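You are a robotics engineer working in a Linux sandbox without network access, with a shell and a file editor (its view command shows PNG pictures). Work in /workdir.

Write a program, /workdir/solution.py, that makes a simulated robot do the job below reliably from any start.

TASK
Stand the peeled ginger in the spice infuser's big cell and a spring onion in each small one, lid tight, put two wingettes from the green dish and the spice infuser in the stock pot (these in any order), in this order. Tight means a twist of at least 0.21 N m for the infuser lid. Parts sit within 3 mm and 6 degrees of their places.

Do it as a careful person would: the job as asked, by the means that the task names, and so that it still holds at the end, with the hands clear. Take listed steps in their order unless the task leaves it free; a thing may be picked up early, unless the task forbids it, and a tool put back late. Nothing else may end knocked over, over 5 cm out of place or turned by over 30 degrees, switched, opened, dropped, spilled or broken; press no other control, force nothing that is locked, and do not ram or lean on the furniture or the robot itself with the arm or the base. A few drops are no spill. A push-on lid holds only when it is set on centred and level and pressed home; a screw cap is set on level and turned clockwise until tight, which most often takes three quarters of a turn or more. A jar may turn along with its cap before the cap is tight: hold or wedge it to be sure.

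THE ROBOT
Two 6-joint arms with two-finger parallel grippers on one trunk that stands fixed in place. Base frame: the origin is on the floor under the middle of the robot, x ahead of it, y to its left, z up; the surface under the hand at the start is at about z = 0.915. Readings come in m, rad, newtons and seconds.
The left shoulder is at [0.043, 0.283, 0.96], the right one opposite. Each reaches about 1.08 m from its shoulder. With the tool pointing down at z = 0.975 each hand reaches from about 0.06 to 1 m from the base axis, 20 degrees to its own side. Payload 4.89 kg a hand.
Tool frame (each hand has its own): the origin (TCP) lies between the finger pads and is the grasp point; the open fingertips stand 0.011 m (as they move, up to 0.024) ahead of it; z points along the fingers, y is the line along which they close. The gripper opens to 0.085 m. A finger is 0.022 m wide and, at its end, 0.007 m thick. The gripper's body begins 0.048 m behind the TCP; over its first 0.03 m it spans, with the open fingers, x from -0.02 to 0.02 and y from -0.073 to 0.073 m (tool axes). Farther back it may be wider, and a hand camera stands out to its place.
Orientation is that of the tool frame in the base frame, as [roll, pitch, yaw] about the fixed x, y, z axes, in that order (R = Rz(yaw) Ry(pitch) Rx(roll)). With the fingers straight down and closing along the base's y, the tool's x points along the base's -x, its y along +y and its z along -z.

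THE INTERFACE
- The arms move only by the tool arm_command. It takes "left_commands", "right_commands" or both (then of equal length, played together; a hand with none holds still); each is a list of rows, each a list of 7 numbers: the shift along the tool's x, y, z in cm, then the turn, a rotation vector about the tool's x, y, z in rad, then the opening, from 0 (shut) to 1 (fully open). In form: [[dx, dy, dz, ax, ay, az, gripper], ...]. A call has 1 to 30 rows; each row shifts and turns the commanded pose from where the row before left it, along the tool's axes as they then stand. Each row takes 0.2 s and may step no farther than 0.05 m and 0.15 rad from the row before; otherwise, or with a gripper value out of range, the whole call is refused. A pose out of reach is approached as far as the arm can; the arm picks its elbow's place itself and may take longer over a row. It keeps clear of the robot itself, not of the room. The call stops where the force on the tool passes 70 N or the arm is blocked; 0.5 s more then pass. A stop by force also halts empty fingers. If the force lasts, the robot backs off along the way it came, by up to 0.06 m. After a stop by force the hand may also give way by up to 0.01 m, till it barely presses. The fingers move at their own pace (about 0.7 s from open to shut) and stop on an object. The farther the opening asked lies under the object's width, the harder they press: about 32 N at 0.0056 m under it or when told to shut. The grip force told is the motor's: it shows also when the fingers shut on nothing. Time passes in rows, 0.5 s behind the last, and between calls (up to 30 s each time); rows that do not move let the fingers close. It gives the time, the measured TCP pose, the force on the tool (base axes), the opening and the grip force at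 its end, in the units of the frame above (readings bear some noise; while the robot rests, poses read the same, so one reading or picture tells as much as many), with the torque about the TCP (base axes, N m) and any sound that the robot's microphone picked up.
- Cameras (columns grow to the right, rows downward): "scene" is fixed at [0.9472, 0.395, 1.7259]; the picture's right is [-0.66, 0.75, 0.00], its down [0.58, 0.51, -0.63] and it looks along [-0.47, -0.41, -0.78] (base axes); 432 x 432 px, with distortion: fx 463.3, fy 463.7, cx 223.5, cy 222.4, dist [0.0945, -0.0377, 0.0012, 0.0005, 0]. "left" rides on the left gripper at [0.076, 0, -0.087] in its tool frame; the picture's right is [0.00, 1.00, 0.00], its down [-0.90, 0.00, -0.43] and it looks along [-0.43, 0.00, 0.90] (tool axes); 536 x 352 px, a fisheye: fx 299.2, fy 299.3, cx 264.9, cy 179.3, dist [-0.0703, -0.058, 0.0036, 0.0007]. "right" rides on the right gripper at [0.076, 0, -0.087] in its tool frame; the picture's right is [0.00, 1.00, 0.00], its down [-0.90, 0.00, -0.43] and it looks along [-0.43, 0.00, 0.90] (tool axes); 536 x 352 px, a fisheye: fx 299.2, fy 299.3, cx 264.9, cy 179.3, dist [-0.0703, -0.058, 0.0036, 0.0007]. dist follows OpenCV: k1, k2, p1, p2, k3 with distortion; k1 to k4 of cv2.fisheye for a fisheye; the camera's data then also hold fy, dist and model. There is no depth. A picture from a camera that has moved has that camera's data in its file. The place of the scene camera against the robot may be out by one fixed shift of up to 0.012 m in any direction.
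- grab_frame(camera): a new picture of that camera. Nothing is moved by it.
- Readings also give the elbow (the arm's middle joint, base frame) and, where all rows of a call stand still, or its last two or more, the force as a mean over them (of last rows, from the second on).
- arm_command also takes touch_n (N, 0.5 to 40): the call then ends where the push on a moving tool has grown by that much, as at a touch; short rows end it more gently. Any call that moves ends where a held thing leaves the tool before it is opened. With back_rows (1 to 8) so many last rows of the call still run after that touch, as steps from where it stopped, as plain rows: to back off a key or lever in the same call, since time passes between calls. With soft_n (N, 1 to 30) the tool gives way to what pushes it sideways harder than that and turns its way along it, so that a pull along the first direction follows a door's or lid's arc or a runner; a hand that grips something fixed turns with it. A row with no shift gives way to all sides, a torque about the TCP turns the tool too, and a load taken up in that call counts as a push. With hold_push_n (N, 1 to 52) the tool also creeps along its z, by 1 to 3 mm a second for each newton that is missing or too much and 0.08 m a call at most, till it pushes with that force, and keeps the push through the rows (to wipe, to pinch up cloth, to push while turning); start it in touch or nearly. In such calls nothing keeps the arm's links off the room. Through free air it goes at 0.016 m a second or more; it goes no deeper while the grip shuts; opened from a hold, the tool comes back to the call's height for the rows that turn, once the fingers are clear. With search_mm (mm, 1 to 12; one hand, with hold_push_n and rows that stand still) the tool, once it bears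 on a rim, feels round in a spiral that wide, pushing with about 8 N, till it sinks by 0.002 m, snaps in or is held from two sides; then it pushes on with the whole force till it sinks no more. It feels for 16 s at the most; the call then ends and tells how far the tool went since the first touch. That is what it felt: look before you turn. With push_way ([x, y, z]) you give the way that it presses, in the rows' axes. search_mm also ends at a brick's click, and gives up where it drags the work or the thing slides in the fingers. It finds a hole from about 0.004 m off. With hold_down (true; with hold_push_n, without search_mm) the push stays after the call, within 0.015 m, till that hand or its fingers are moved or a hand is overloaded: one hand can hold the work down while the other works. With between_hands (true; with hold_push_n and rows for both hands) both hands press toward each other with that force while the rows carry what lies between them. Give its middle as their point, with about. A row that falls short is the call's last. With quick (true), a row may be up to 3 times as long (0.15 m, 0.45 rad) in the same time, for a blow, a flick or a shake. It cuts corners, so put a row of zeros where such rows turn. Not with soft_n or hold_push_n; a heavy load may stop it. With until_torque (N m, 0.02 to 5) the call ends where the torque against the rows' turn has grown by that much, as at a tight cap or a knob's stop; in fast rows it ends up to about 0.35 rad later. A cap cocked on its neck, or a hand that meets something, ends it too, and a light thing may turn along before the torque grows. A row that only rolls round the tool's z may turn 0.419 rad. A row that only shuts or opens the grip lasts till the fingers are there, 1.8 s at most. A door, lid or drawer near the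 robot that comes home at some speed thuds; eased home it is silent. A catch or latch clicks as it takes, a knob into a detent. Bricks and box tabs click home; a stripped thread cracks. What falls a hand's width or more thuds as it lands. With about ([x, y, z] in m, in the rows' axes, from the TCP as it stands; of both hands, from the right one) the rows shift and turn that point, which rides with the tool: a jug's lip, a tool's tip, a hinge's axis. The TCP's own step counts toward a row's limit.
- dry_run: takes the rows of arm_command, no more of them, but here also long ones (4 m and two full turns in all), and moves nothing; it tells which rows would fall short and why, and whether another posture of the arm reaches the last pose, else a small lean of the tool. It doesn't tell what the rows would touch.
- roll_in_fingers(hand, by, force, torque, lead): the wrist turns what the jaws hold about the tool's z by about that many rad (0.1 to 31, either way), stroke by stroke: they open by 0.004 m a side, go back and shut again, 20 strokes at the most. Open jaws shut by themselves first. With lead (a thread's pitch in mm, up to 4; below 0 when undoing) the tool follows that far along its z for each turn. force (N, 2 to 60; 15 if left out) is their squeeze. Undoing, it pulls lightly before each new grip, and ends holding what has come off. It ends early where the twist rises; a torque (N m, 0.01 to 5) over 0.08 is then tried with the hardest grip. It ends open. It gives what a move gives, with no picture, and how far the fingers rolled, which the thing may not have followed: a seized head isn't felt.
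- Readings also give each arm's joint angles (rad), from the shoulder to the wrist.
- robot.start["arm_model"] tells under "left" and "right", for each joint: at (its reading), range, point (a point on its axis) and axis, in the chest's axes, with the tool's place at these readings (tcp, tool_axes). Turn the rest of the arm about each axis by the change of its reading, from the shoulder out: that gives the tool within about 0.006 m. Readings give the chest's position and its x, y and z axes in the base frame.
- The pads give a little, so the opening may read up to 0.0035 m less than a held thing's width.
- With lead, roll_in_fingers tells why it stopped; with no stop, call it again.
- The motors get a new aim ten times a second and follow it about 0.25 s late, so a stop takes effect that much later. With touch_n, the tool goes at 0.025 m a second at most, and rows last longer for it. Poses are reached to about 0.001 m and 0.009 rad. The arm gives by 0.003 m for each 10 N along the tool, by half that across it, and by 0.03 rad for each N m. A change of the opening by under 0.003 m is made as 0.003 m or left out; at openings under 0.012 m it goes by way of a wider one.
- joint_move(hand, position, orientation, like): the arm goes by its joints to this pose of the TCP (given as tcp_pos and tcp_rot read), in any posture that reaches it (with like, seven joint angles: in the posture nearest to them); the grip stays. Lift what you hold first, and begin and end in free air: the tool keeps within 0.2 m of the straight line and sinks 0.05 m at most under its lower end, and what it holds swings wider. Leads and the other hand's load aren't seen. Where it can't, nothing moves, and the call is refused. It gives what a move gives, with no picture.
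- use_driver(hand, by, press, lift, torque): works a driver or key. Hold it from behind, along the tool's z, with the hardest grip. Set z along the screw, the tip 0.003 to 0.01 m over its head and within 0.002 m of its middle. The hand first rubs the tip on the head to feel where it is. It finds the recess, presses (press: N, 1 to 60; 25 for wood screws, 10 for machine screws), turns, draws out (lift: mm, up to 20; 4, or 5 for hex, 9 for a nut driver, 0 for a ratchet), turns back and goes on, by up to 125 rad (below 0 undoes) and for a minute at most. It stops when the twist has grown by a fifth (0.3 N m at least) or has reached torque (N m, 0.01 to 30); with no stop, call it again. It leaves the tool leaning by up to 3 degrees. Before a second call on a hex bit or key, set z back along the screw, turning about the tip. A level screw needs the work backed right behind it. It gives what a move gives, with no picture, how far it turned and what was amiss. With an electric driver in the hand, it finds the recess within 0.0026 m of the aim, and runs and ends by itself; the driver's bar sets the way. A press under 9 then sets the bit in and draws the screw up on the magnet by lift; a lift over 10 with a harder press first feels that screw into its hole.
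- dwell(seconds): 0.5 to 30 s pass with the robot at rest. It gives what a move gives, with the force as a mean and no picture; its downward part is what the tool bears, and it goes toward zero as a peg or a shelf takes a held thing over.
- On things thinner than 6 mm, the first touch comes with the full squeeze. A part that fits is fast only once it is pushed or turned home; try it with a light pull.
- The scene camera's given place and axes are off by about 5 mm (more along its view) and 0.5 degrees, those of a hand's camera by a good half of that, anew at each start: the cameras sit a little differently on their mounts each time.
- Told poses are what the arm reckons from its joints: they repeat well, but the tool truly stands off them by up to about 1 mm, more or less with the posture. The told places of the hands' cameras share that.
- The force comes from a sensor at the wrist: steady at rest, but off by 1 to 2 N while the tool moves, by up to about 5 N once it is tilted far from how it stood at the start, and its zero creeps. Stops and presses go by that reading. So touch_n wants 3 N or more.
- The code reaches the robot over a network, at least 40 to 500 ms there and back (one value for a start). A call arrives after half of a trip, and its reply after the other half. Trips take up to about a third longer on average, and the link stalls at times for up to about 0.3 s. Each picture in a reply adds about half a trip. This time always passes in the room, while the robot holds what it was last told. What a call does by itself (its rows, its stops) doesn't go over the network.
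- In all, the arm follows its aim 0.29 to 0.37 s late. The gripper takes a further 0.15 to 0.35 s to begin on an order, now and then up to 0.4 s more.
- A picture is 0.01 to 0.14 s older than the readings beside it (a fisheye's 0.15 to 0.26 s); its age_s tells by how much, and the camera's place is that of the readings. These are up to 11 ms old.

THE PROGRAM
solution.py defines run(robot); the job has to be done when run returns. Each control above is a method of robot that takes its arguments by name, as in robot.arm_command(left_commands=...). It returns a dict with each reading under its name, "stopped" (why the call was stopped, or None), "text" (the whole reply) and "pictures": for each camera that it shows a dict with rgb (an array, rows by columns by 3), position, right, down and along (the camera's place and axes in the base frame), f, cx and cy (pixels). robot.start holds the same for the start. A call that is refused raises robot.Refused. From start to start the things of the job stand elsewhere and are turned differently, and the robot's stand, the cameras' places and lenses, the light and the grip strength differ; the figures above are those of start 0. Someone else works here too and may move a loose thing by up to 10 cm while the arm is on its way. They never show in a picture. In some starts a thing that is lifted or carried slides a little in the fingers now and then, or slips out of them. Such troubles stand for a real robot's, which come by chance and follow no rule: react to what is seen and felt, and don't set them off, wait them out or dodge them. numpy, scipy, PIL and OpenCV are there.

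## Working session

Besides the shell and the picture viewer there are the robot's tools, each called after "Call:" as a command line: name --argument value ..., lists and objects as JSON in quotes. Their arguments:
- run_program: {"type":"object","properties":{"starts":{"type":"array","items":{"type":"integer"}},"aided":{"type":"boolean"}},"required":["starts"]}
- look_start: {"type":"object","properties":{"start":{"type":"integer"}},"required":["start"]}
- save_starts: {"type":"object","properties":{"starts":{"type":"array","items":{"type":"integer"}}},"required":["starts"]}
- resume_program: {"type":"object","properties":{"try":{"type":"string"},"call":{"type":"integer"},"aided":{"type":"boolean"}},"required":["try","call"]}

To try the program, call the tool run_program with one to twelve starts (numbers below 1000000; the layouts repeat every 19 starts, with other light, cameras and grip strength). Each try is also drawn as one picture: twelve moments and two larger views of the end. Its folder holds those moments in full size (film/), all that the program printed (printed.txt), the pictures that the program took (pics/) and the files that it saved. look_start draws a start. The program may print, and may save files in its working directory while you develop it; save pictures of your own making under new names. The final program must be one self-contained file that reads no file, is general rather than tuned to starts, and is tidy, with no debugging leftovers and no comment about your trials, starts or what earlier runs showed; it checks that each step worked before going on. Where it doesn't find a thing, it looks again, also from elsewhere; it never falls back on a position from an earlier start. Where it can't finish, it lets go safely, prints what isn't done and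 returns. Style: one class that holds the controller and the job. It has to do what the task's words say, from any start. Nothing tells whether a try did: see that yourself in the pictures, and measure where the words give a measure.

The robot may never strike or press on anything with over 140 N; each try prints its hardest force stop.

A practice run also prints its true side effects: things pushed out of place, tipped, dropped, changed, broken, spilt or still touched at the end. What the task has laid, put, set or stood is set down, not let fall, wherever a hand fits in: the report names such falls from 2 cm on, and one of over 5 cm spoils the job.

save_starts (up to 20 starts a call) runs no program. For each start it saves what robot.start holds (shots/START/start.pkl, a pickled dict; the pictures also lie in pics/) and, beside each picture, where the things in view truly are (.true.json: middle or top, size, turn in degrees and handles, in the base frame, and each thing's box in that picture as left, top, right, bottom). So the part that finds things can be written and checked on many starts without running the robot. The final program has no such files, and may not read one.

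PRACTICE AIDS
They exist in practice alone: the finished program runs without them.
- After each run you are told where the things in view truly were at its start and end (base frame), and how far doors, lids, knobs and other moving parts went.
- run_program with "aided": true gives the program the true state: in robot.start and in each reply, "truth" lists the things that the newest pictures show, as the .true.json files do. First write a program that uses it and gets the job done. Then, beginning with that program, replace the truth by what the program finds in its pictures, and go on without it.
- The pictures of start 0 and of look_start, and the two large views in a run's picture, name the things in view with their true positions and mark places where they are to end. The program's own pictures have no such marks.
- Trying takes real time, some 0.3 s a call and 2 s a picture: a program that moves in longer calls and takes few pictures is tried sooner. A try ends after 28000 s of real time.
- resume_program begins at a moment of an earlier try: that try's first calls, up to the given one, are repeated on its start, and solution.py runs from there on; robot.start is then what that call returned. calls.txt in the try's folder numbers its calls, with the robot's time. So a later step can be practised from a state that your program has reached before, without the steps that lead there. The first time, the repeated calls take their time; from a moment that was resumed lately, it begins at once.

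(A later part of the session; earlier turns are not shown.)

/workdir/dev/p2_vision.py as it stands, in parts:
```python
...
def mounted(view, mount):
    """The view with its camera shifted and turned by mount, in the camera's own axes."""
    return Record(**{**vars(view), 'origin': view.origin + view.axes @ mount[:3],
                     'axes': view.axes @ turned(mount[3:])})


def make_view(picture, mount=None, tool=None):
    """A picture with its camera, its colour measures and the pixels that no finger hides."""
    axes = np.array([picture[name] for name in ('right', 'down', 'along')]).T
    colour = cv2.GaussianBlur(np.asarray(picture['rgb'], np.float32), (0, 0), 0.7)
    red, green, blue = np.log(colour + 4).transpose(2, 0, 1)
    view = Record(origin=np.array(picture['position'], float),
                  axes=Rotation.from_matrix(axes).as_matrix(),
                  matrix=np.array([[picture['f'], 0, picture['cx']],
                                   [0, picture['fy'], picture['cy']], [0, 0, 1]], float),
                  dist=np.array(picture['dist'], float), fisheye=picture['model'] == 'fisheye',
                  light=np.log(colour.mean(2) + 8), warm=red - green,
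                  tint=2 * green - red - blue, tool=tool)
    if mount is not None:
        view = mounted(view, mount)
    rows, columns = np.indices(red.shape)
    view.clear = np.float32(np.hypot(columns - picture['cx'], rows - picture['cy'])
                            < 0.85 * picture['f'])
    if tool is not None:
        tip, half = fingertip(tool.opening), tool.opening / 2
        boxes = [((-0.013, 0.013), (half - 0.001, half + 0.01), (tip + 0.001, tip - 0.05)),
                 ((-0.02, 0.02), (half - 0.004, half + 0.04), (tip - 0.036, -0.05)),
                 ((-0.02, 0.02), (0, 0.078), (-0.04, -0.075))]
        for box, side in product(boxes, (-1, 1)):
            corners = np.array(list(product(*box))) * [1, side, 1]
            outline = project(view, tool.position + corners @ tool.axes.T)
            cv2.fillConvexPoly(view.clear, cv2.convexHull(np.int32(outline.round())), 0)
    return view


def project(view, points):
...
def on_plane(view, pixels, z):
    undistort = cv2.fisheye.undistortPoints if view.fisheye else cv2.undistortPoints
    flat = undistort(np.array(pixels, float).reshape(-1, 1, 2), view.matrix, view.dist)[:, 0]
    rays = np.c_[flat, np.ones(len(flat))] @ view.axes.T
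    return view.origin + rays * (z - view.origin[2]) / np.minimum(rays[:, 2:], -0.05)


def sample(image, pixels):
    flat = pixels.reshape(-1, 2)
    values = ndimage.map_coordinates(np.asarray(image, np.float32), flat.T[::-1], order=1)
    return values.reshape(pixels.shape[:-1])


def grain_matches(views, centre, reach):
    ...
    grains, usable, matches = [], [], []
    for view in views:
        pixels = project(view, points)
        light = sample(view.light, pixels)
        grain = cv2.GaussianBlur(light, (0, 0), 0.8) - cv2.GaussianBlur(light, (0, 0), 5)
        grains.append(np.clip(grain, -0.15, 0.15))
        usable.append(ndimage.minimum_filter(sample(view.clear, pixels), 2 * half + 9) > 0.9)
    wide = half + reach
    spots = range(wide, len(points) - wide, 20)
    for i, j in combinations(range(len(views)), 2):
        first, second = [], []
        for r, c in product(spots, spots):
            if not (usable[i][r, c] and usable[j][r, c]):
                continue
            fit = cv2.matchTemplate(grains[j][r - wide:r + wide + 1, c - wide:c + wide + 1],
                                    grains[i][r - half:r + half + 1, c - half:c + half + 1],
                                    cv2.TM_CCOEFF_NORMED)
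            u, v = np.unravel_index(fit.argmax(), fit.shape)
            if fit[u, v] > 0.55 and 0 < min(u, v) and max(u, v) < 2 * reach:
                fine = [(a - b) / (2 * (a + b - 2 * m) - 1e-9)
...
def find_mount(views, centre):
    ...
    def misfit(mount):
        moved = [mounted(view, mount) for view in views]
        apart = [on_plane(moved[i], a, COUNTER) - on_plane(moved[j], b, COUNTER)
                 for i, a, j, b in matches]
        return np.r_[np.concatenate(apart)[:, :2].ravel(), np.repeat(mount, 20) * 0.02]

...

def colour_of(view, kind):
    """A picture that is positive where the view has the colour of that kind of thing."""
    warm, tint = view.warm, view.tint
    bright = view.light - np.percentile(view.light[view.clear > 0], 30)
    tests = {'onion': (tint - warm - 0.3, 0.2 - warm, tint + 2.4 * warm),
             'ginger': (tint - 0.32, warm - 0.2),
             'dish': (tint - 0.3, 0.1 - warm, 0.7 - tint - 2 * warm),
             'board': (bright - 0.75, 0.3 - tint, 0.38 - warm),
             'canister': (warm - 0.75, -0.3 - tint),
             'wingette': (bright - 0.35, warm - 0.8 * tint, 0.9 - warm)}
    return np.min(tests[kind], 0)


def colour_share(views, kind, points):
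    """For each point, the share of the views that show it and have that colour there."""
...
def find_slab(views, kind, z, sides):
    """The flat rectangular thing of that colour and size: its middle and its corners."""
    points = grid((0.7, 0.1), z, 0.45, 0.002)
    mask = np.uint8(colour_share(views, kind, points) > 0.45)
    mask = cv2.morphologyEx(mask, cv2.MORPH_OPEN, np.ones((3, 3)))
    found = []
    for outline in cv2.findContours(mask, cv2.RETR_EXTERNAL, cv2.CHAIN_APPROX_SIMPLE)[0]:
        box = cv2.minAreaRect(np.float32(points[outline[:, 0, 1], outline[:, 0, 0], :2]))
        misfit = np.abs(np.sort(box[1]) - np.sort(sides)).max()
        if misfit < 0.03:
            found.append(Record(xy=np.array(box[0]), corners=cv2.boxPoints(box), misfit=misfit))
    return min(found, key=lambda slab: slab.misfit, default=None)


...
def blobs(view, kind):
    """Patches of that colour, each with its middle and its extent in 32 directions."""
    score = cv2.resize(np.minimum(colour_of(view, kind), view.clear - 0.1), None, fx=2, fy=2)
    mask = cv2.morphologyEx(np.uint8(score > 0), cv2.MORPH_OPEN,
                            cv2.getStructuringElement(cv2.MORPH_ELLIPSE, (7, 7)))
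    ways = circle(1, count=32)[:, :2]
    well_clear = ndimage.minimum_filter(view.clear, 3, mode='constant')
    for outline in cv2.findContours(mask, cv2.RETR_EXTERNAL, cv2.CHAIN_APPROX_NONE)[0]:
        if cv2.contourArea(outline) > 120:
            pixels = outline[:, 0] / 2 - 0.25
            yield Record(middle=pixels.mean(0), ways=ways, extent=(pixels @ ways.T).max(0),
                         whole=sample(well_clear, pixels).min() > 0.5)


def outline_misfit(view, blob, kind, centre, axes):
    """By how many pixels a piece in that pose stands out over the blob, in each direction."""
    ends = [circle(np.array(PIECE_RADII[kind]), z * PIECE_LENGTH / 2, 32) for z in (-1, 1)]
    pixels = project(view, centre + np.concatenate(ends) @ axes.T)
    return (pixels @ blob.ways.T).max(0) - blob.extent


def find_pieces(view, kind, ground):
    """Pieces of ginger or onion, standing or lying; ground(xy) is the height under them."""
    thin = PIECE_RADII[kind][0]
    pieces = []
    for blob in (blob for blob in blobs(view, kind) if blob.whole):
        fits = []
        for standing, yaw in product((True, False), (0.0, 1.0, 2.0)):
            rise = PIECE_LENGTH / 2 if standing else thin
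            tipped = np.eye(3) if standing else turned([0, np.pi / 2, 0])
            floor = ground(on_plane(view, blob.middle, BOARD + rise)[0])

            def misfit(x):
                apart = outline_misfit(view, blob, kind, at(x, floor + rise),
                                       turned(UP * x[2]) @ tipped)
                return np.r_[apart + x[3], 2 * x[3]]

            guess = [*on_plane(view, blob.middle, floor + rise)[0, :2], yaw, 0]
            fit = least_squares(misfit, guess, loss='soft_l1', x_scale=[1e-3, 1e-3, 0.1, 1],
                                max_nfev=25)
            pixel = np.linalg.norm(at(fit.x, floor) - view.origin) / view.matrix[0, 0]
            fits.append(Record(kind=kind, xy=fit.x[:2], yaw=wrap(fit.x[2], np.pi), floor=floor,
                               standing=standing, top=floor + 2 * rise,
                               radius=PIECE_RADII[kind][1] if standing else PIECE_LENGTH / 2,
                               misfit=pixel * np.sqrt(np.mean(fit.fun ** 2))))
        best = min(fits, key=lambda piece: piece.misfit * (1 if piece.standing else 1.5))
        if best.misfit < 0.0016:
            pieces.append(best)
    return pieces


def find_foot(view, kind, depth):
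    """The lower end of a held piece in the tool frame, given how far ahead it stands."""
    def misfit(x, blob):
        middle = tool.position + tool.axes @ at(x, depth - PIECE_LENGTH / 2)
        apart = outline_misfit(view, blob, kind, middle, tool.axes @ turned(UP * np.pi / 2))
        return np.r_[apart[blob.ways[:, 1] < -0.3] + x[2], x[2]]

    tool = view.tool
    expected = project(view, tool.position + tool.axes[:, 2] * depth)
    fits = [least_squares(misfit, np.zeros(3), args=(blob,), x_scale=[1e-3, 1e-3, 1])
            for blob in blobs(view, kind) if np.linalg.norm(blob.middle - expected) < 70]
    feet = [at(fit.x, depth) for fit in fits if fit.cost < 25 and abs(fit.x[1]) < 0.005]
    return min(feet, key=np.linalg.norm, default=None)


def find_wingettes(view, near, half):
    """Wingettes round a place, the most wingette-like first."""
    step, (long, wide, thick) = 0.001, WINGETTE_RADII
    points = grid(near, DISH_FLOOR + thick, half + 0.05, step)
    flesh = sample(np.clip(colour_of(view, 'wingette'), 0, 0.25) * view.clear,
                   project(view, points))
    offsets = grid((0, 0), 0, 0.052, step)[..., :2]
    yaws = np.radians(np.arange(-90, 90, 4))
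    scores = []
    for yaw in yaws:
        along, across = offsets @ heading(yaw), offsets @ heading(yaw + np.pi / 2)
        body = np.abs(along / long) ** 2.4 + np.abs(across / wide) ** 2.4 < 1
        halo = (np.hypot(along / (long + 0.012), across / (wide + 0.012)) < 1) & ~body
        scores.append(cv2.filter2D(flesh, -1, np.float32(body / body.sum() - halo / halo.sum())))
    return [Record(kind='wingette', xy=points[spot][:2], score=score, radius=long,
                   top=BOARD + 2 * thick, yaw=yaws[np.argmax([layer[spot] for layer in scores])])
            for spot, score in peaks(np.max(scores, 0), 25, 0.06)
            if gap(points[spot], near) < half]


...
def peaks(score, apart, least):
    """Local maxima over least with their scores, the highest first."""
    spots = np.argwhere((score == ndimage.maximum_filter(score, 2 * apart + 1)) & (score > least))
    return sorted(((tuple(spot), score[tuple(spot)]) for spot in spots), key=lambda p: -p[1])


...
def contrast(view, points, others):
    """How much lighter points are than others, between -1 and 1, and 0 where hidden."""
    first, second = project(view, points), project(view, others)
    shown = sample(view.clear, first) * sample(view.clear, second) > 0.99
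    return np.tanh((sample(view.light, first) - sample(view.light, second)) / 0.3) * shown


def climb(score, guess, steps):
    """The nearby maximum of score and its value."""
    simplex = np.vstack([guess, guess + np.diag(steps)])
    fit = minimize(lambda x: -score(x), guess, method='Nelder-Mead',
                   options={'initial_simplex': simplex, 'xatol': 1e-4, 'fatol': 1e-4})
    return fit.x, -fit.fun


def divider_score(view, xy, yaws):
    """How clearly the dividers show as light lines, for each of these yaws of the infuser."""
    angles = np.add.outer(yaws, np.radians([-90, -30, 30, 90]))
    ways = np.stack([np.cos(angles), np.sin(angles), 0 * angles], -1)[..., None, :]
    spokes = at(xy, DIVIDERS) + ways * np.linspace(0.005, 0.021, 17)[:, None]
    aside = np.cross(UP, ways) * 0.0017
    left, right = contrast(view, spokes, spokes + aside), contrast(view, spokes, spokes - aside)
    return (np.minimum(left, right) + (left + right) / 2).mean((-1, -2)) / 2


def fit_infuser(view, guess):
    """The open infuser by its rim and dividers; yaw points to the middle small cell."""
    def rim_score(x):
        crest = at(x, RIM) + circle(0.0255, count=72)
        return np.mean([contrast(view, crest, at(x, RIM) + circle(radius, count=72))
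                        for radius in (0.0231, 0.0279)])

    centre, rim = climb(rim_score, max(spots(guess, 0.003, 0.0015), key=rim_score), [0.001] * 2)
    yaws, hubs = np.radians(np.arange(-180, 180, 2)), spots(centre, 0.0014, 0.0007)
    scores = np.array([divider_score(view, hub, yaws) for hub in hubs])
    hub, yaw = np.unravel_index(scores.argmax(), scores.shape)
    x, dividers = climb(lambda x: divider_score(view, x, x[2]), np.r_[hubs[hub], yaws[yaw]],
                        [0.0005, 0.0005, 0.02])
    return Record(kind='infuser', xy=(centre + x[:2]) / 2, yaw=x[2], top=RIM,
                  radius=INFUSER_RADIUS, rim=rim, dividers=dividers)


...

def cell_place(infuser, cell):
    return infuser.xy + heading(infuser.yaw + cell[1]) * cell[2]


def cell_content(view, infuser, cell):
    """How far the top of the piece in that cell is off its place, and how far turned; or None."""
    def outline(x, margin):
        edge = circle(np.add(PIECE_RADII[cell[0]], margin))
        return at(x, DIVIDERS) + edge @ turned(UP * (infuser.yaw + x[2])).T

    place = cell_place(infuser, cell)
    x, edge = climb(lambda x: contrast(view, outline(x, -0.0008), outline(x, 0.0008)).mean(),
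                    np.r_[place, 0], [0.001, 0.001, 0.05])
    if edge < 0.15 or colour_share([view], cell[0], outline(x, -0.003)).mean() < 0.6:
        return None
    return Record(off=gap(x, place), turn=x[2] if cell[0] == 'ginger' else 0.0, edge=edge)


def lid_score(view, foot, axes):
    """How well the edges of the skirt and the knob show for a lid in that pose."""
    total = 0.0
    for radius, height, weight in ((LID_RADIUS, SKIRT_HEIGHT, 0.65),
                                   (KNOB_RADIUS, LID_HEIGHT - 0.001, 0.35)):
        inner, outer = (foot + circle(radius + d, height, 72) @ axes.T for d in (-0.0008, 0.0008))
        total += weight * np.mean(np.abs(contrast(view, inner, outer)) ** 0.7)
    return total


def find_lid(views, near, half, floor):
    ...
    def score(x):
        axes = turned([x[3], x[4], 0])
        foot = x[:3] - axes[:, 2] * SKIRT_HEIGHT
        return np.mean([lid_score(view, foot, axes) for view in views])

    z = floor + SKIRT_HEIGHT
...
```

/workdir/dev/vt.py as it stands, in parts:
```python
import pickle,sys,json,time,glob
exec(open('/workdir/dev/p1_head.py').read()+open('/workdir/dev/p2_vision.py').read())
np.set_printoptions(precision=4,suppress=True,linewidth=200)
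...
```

View /workdir/pics/m.png

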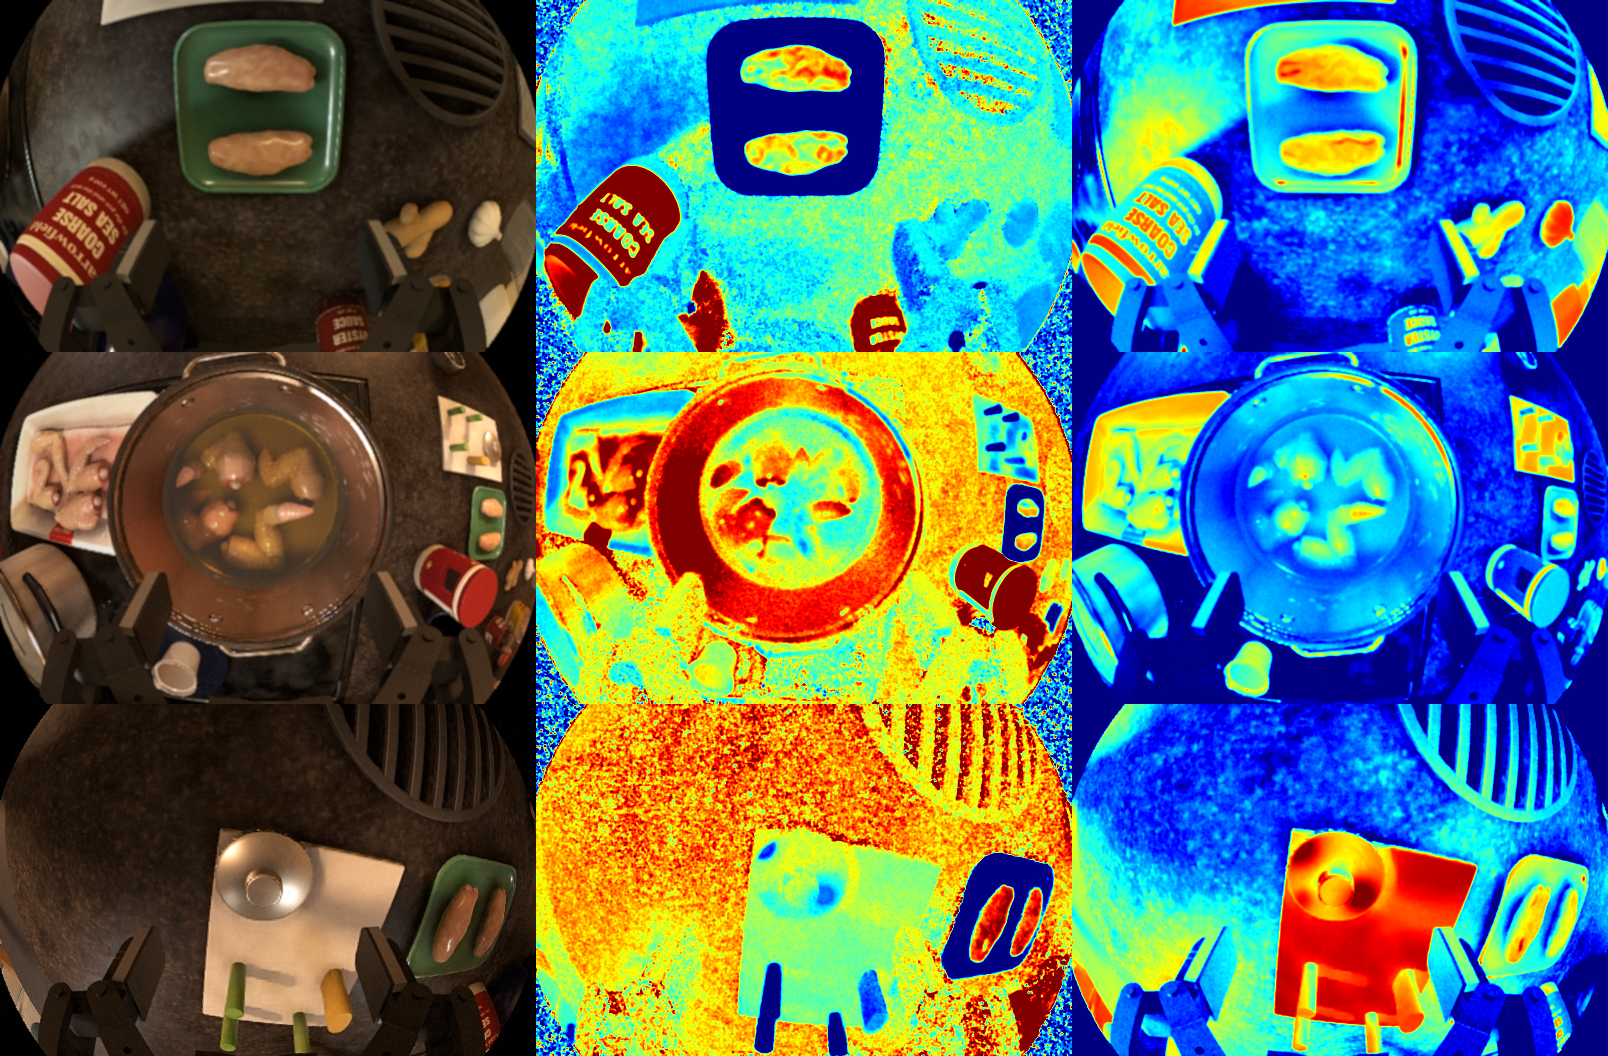

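```bash
cd /workdir && cat > dev/p1_head.py <<'EOF'
"""Fill the spice infuser, screw its lid tight, and put it and two wingettes in the stock pot.

The left hand works at the board and the dish. The right hand holds the infuser
against the final twist and serves the pot. Lengths are in m, angles in rad.
"""
from itertools import combinations, product
from types import SimpleNamespace as Record

import cv2
import numpy as np
from scipy import ndimage
from scipy.optimize import least_squares, minimize
from scipy.spatial.transform import Rotation

HANDS = ('left', 'right')
WIDE_OPEN = 0.085
HAND_CAMERA = np.array([0.076, 0.0, -0.087])
UP = np.array([0.0, 0.0, 1.0])

# Heights in the base frame.
COUNTER = 0.915
BOARD = COUNTER + 0.008
DISH_FLOOR = COUNTER + 0.005
DIVIDERS = COUNTER + 0.053
RIM = COUNTER + 0.059
LID_LOOSE = COUNTER + 0.054
LID_TIGHT = COUNTER + 0.051
POT_FLOOR = COUNTER + 0.005
POT_RIM = COUNTER + 0.175
CANISTER_TOP = COUNTER + 0.151
CRUISE = COUNTER + 0.135

# Each loose thing: its half widths, its height, and how far over its foot the fingertips grip.
SHAPES = {
    'ginger': Record(radii=(0.008, 0.015), height=0.049, pinch=0.041),
    'onion': Record(radii=(0.0065, 0.0065), height=0.049, pinch=0.041),
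    'lid': Record(radii=(0.03, 0.03), height=0.028, pinch=0.0175),
    'infuser': Record(radii=(0.027, 0.027), height=0.06, pinch=0.036),
    'closed infuser': Record(radii=(0.03, 0.03), height=0.079, pinch=0.0685),
    'wingette': Record(radii=(0.038, 0.017), height=0.022, pinch=0.003),
}
PIECES = ('ginger', 'onion')
LID_RADIUS, SKIRT_HEIGHT, KNOB_RADIUS = 0.03, 0.0115, 0.011

# What goes in each cell, its bearing from the middle small cell, its distance from the axis.
CELLS = [Record(kind='ginger', bearing=np.pi, out=0.0118)]
CELLS += [Record(kind='onion', bearing=turn * np.pi / 3, out=0.0164) for turn in (-1, 0, 1)]

# The twist in N m that the lid has to bear: the 0.21 asked for, with a margin for the sensor.
TIGHT = 0.33


# ---------------------------------------------------------------- geometry

def at(xy, z):
    return np.array([xy[0], xy[1], z], float)


def heading(angle):
    return np.stack([np.cos(angle), np.sin(angle)], -1)


def bearing(vector):
    return np.arctan2(vector[1], vector[0])


def gap(a, b):
    return float(np.hypot(a[0] - b[0], a[1] - b[1]))


def wrap(angle, period=2 * np.pi):
    return (angle + period / 2) % period - period / 2


def turned(vector):
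    return cv2.Rodrigues(np.array(vector, float))[0]


def turn_between(first, second):
    return Rotation.from_matrix(first.T @ second).as_rotvec()


def all_round(count):
    return np.arange(count) * 2 * np.pi / count


def circle(radius, z=0.0, count=48):
    return np.c_[heading(all_round(count)) * radius, np.full(count, z)]


def grid(centre, z, half, step):
    """Points of a level square; rows run along x and columns along y."""
    ticks = np.arange(-round(half / step), round(half / step) + 1) * step
    x, y = np.meshgrid(centre[0] + ticks, centre[1] + ticks, indexing='ij')
    return np.stack([x, y, np.full_like(x, z)], -1)


def spots(centre, half, step):
    return grid(centre, 0, half, step)[..., :2].reshape(-1, 2)


def outline(kind, count=32):
    """The lower and upper edge of a thing in its own frame, whose origin is its foot."""
    shape = SHAPES[kind]
    return np.vstack([circle(np.array(shape.radii), z, count) for z in (0, shape.height)])


def make_thing(kind, foot, axes, **more):
    """A loose thing in a pose, with the upright cylinder that holds it."""
    points = foot + outline(kind) @ axes.T
    xy = points.mean(0)[:2]
    return Record(kind=kind, foot=foot, axes=axes, yaw=bearing(axes[:, 0]), xy=xy,
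                  tilt=np.arccos(np.clip(axes[2, 2], -1, 1)), top=points[:, 2].max(),
                  radius=np.hypot(*(points[:, :2] - xy).T).max(), **more)


def cell_place(infuser, cell):
    return infuser.xy + heading(infuser.yaw + cell.bearing) * cell.out


# ---------------------------------------------------------------- hands and arms

def tool_axes(yaw, lean=(0.0, 0.0)):
    """Fingers down, the camera looking toward yaw, the fingertips swung toward lean."""
    return turned([lean[1], -lean[0], 0]) @ turned(UP * yaw) * [-1, 1, -1]


def yaw_and_lean(axes):
    z = axes[:, 2]
    lean = heading(bearing(z)) * np.arctan2(np.hypot(z[0], z[1]), -z[2])
    return bearing(-turned([-lean[1], lean[0], 0]) @ axes[:, 0]), lean


def fingertip(opening):
    """How far the fingertips stand ahead of the TCP."""
    return np.sqrt(0.0572 ** 2 - (opening / 2 - 0.0062) ** 2) - 0.0332


def posture(hand, position, axes):
    """The arm's azimuth, its stretch, its last joint's roll, and where its wrist joints are."""
    side = 1 if hand == 'left' else -1
    shoulder = np.array([0.06, 0.42 * side, 0.96])
    wrist = position - 0.242 * axes[:, 2] - shoulder
    azimuth = bearing(wrist) + side * np.arcsin(0.134 / max(np.hypot(*wrist[:2]), 0.14))
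    across = at(heading(azimuth + np.pi / 2), 0)
    link = np.cross(axes[:, 2], across)
    link /= np.linalg.norm(link)
    joints = wrist - 0.1 * link + np.outer([0, 0.067, 0.134], side * across)
    return Record(azimuth=azimuth, stretch=np.linalg.norm(joints[-1]), joints=shoulder + joints,
                  roll=np.arctan2(-link @ axes[:, 1], -link @ axes[:, 0]))


def reaches(hand, position, axes):
    arm = posture(hand, position, axes)
    return 0.22 < arm.stretch < 0.805 and abs(arm.roll) < 2.9


def path(hand, start, end, step):
    """Poses along a straight line, the wrist rolling the way round that its joint allows."""
    ends = []
    for position, axes in (start, end):
        arm = posture(hand, position, axes)
        yaw, lean = yaw_and_lean(axes)
        rolled = arm.azimuth + arm.roll
        ends.append(np.r_[position, rolled + wrap(yaw - rolled), lean])
    change = ends[1] - ends[0]
    count = max(np.linalg.norm(change[:3]) / step, (abs(change[3]) + np.hypot(*change[4:])) / 0.14)
    return [(x[:3], tool_axes(x[3], x[4:])) for x in np.linspace(*ends, int(count) + 2)[1:]]


def hand_balls(opening):
    """The hand as balls (x, y, z, radius) in the tool frame."""
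    tip = fingertip(opening)
    balls = [(0, 0, z, 0.044) for z in (-0.11, -0.15, -0.19, -0.24)]
    balls += [(0, 0, -0.07, 0.025), (0.083, 0, -0.1, 0.028), (0.055, 0, -0.12, 0.02)]
    for side in (-1, 1):
        balls += [(x, side * (opening / 2 + 0.004), tip - back, 0.005)
                  for x in (-0.007, 0.007) for back in (0.004, 0.018, 0.032)]
        balls += [(0, side * (opening / 2 + 0.01), tip - 0.052, 0.017),
                  (0, side * (0.033 + 0.27 * opening), -0.042, 0.019),
                  (0, side * 0.052, -0.066, 0.022), (0, side * 0.026, -0.07, 0.025)]
    return np.array(balls)


def clearances(hand, balls, position, axes, things):
    """The gap between hand and wrist and each thing, taken as an upright cylinder or tube."""
    points = np.vstack([position + balls[:, :3] @ axes.T, posture(hand, position, axes).joints])
    radii = np.r_[balls[:, 3], [0.05] * 3]
    gaps = [1.0]
    for thing in things:
        out = np.hypot(*(points[:, :2] - thing.xy).T) - thing.radius
        if thing.kind == 'pot':
            out = np.maximum(out, -0.011 - out)
        over = points[:, 2] - thing.top
        apart = np.where((out > 0) & (over > 0), np.hypot(out, over), np.maximum(out, over))
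        gaps.append((apart - radii).min())
    return np.array(gaps)


def best_option(hand, options, things):
    """The cheapest of the options whose positions the arm reaches with room to spare."""
    best, least = None, np.inf
    for option in sorted(options, key=lambda option: option.cost):
        if option.cost >= least:
            break
        if all(reaches(hand, position, option.axes) for position in option.positions):
            gaps = np.min([clearances(hand, option.balls, position, option.axes, things)
                           for position in option.positions], 0)
            cost = option.cost + 4 * np.exp(-gaps / 0.006).sum()
            if gaps.min() > 0 and cost < least:
                best, least = option, cost
    return best


def grasp_of(thing, yaw, lean):
    """The grip with this yaw and lean in the thing's frame, and a place to look at it from."""
    shape = SHAPES[thing.kind]
    by_knob = thing.kind in ('lid', 'closed infuser')
    width = 2 * (KNOB_RADIUS if by_knob else np.linalg.norm(shape.radii * heading(yaw)[::-1]))
    opening = width + (0.016 if thing.kind == 'wingette' else 0.024)
    axes = thing.axes @ tool_axes(yaw, lean)
    position = thing.foot + thing.axes[:, 2] * shape.pinch - axes[:, 2] * fingertip(width)
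    corner = 0.011 * abs(axes[2, 0]) + width / 2 * abs(axes[2, 1])
    if thing.tilt > 1:
        position[2] += max(corner + 0.002 - shape.radii[0], 0)
    else:
        position[2] += 0.6 * corner
    lookout = at(position - 0.02 * axes[:, 0], thing.top + min(0.025 + shape.height, 0.06))
    return Record(thing=thing, positions=[position, lookout], axes=axes, width=width,
                  opening=opening, balls=hand_balls(opening), cost=6 * np.hypot(*lean))


def grasps(thing):
    """Ways to grip a thing. One that lies is gripped at a slant, so that it can be stood up."""
    if thing.tilt > 1:
        head = thing.foot + thing.axes[:, 2] * SHAPES[thing.kind].height
        ways_up = [thing, make_thing(thing.kind, head, thing.axes * [1, -1, -1])]
        return [grasp_of(way, 0.0, (np.pi / 4, 0.0)) for way in ways_up]
    if thing.kind == 'wingette':
        return [grasp_of(thing, yaw, lean) for yaw in (0, np.pi)
                for lean in spots((0, 0), 0.28, 0.04)]
    yaws = (-np.pi / 2, np.pi / 2) if thing.kind == 'ginger' else all_round(24)
    return [grasp_of(thing, yaw, lean * heading(yaw)) for yaw in yaws
            for lean in np.linspace(-0.5, 0.5, 11)]


def placing(load, foot, yaw):
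    """The tool's pose that stands the load upright with its foot there."""
    axes = turned(UP * yaw) @ load.axes.T
    return foot - axes @ load.foot, axes


EOF
python3 - <<'EOF'
import re
s=open('/workdir/dev/p2_vision.py').read()
def sub(name,new):
    global s
    m=re.search(r'^def '+name+r'\(.*?(?=^\n\n(def |# ---)|\Z)',s,re.S|re.M)
    s=s[:m.start()]+(new.strip('\n')+'\n' if new else '')+s[m.end()+(0 if new else 2):]
s=s.replace('''def make_view(picture, mount=None, tool=None):''','''def make_view(picture, tuning, tool=None):''')
s=s.replace('''warm=red - green,
                  tint=2 * green - red - blue, tool=tool)
    if mount is not None:
        view = mounted(view, mount)
''','''warm=red - green - tuning.cast[0],
                  tint=2 * green - red - blue - tuning.cast[1], tool=tool)
    view = mounted(view, tuning.mount)
''')
s=s.replace('''            outline = project(view, tool.position + corners @ tool.axes.T)
            cv2.fillConvexPoly(view.clear, cv2.convexHull(np.int32(outline.round())), 0)''','''            pixels = project(view, tool.position + corners @ tool.axes.T)
            cv2.fillConvexPoly(view.clear, cv2.convexHull(np.int32(pixels.round())), 0)''')
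s=s.replace("spots = range(wide, len(points) - wide, 20)","ticks = range(wide, len(points) - wide, 20)").replace("product(spots, spots)","product(ticks, ticks)")
s=s.replace("np.repeat(mount, 20) * 0.02","np.repeat(mount, 100) * 0.03")
s=s.replace("'wingette': (bright - 0.35, warm - 0.8 * tint, 0.9 - warm)}","'wingette': (bright - 0.5, warm - 0.4 * tint - 0.22, 0.9 - warm)}")
s=s.replace('''def colour_of(''','''def find_cast(view, board):
    """By how much the camera's colours are off, going by the cream white of the board."""
    pixels = project(view, grid(board.xy, BOARD, 0.055, 0.005))
    pixels = pixels[sample(view.clear, pixels) > 0.9]
    return np.median([sample(view.warm, pixels), sample(view.tint, pixels)], 1) - [0.16, 0.14]


def colour_of(''',1)
s=s.replace('''    for outline in cv2.findContours(mask, cv2.RETR_EXTERNAL, cv2.CHAIN_APPROX_SIMPLE)[0]:
        box = cv2.minAreaRect(np.float32(points[outline[:, 0, 1], outline[:, 0, 0], :2]))''','''    for edge in cv2.findContours(mask, cv2.RETR_EXTERNAL, cv2.CHAIN_APPROX_SIMPLE)[0]:
        box = cv2.minAreaRect(np.float32(points[edge[:, 0, 1], edge[:, 0, 0], :2]))''')
s=s.replace('''    for outline in cv2.findContours(mask, cv2.RETR_EXTERNAL, cv2.CHAIN_APPROX_NONE)[0]:
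        if cv2.contourArea(outline) > 120:
            pixels = outline[:, 0] / 2 - 0.25''','''    for edge in cv2.findContours(mask, cv2.RETR_EXTERNAL, cv2.CHAIN_APPROX_NONE)[0]:
        if cv2.contourArea(edge) > 120:
            pixels = edge[:, 0] / 2 - 0.25''')
sub('outline_misfit','''
def outline_misfit(view, blob, points):
    """By how many pixels the points stand out over the blob, in each direction."""
    return (project(view, points) @ blob.ways.T).max(0) - blob.extent
''')
sub('find_pieces','''
def fit_piece(view, blob, kind, tilt, yaw, ground):
    """The piece with that tilt whose outline comes nearest to the blob's."""
    def pose(x):
        axes = turned(UP * x[2]) @ turned([0, tilt, 0])
        return at(x, level) - axes[:, 2] * shape.height / 2, axes

    def misfit(x):
        foot, axes = pose(x)
        return np.r_[outline_misfit(view, blob, foot + edges @ axes.T) + x[3], 2 * x[3]]

    shape, edges = SHAPES[kind], outline(kind)
    rise = shape.radii[0] if tilt else shape.height / 2
    level = ground(on_plane(view, blob.middle, BOARD + rise)[0]) + rise
    middle = on_plane(view, blob.middle, level)[0]
    fit = least_squares(misfit, [*middle[:2], yaw, 0], loss='soft_l1', max_nfev=25,
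                        x_scale=[0.001, 0.001, 0.1, 1])
    pixel = np.linalg.norm(middle - view.origin) / view.matrix[0, 0]
    return make_thing(kind, *pose([*fit.x[:2], wrap(fit.x[2], np.pi)]),
                      misfit=pixel * np.sqrt(np.mean(fit.fun ** 2)))


def find_pieces(view, kind, ground):
    """Pieces of ginger or onion, standing or lying; ground(xy) is the height under them."""
    pieces = [min((fit_piece(view, blob, kind, tilt, yaw, ground)
                   for tilt, yaw in product((0, np.pi / 2), (0.0, 1.0, 2.0))),
                  key=lambda piece: piece.misfit * (1 + piece.tilt / 3))
              for blob in blobs(view, kind) if blob.whole]
    return [piece for piece in pieces if piece.misfit < 0.0016]
''')
sub('find_foot','''
def find_foot(view, load):
    """Where the foot of a held piece truly is, in the tool frame."""
    def misfit(x, blob):
        points = load.foot + at(x, 0) + outline(load.kind) @ load.axes.T
        apart = outline_misfit(view, blob, tool.position + points @ tool.axes.T)
        return np.r_[apart[blob.ways[:, 1] < -0.3] + x[2], x[2]]

    tool = view.tool
    expected = project(view, tool.position + tool.axes @ load.foot)
    fits = [least_squares(misfit, np.zeros(3), args=(blob,), x_scale=[0.001, 0.001, 1])
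            for blob in blobs(view, load.kind) if np.linalg.norm(blob.middle - expected) < 70]
    feet = [load.foot + at(fit.x, 0) for fit in fits if fit.cost < 25 and abs(fit.x[1]) < 0.005]
    return min(feet, key=np.linalg.norm, default=None)
''')
sub('find_wingettes','''
def find_wingettes(view, near, half, ground):
    """Wingettes round a place, the most wingette-like first."""
    step, (long, wide) = 0.001, SHAPES['wingette'].radii
    points = grid(near, ground(near) + SHAPES['wingette'].height / 2, half + 0.05, step)
    flesh = np.float32(colour_share([view], 'wingette', points))
    offsets = grid((0, 0), 0, 0.052, step)[..., :2]
    yaws = np.radians(np.arange(-90, 90, 4))
    scores = []
    for yaw in yaws:
        along, across = offsets @ heading(yaw), offsets @ heading(yaw + np.pi / 2)
        body = np.abs(along / long) ** 2.4 + np.abs(across / wide) ** 2.4 < 1
        halo = (np.hypot(along / (long + 0.012), across / (wide + 0.012)) < 1) & ~body
        scores.append(cv2.filter2D(flesh, -1, np.float32(body / body.sum() - halo / halo.sum())))
    best_yaws = yaws[np.argmax(scores, 0)]
    return [make_thing('wingette', at(points[spot], ground(points[spot])),
                       turned(UP * best_yaws[spot]), score=score)
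            for spot, score in peaks(np.max(scores, 0), 25, 0.55) if gap(points[spot], near) < half]


def heap_in_pot(view, pot):
    """A function that tells, from 0 to 1, how much meat shows at points in the pot."""
    step, half = 0.002, 0.13
    points = grid(pot.xy, POT_FLOOR + 0.025, half, step)
    pixels = project(view, points)
    meat = ndimage.gaussian_filter(sample(view.light + 2 * view.warm - view.tint / 2, pixels), 1)
    inside = np.linalg.norm(points[..., :2] - pot.xy, axis=-1) < 0.105
    heap = np.interp(meat, np.percentile(meat[inside], [45, 95]), [0, 1]) * inside
    return lambda places: sample(heap, (places[..., 1::-1] - pot.xy[::-1] + half) / step)
''')
s=s.replace('''    return Record(kind='infuser', xy=(centre + x[:2]) / 2, yaw=x[2], top=RIM,
                  radius=INFUSER_RADIUS, rim=rim, dividers=dividers)''','''    return make_thing('infuser', at((centre + x[:2]) / 2, COUNTER), turned(UP * x[2]),
                      rim=rim, dividers=dividers)''')
s=s.replace('''    return (np.minimum(left, right) + (left + right) / 2).mean((-1, -2)) / 2''','''    return (np.minimum(left, right) + left + right).mean(-1) @ [0.15, 0.35, 0.35, 0.15] / 3''')
sub('cell_place','')
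sub('cell_content','''
def cell_content(view, infuser, cell):
    """How far the top of the piece in that cell is off its place, and how far turned; or None."""
    def edge(x, margin):
        ring = circle(np.add(SHAPES[cell.kind].radii, margin))
        return at(x, DIVIDERS) + ring @ turned(UP * (infuser.yaw + x[2])).T

    place = cell_place(infuser, cell)
    x, score = climb(lambda x: contrast(view, edge(x, -0.0008), edge(x, 0.0008)).mean(),
                     np.r_[place, 0], [0.001, 0.001, 0.05])
    if score < 0.15 or colour_share([view], cell.kind, edge(x, -0.003)).mean() < 0.6:
        return None
    return Record(off=gap(x, place), turn=x[2] if cell.kind == 'ginger' else 0.0, score=score)
''')
s=s.replace("(KNOB_RADIUS, LID_HEIGHT - 0.001, 0.35)","(KNOB_RADIUS, SHAPES['lid'].height - 0.001, 0.35)")
s=s.replace('''    foot = x[:3] - axes[:, 2] * SKIRT_HEIGHT
    return Record(kind='lid', xy=foot[:2], foot=foot, axes=axes, tilt=np.hypot(*x[3:]),
                  radius=LID_RADIUS + 0.001, top=foot[2] + LID_HEIGHT, score=value)''','''    return make_thing('lid', x[:3] - axes[:, 2] * SKIRT_HEIGHT, axes, score=value)''')
s=s.replace('''    spots = np.argwhere((score == ndimage.maximum_filter(score, 2 * apart + 1)) & (score > least))
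    return sorted(((tuple(spot), score[tuple(spot)]) for spot in spots), key=lambda p: -p[1])''','''    tops = np.argwhere((score == ndimage.maximum_filter(score, 2 * apart + 1)) & (score > least))
    return sorted(((tuple(top), score[tuple(top)]) for top in tops), key=lambda peak: -peak[1])''')
open('/workdir/dev/p2_vision.py','w').write(s.rstrip('\n')+'\n\n\n')
EOF
grep -n "^def " dev/p2_vision.py | cut -c1-90
```

```text
3:def mounted(view, mount):
9:def make_view(picture, tuning, tool=None):
37:def project(view, points):
54:def on_plane(view, pixels, z):
61:def sample(image, pixels):
67:def grain_matches(views, centre, reach):
100:def find_mount(views, centre):
120:def find_cast(view, board):
127:def colour_of(view, kind):
140:def colour_share(views, kind, points):
150:def find_slab(views, kind, z, sides):
164:def inset(slab, xy):
169:def find_canister(views, near):
179:def blobs(view, kind):
193:def outline_misfit(view, blob, points):
198:def fit_piece(view, blob, kind, tilt, yaw, ground):
219:def find_pieces(view, kind, ground):
228:def find_foot(view, load):
243:def find_wingettes(view, near, half, ground):
262:def heap_in_pot(view, pot):
275:def peaks(score, apart, least):
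281:def ring_places(views, near, half, z, inner, outer, step):
302:def contrast(view, points, others):
309:def climb(score, guess, steps):
317:def divider_score(view, xy, yaws):
327:def fit_infuser(view, guess):
344:def find_infuser(view, near, half):
350:def cell_content(view, infuser, cell):
364:def lid_score(view, foot, axes):
374:def find_lid(views, near, half, floor):
404:def find_pot(views, near, half):
```

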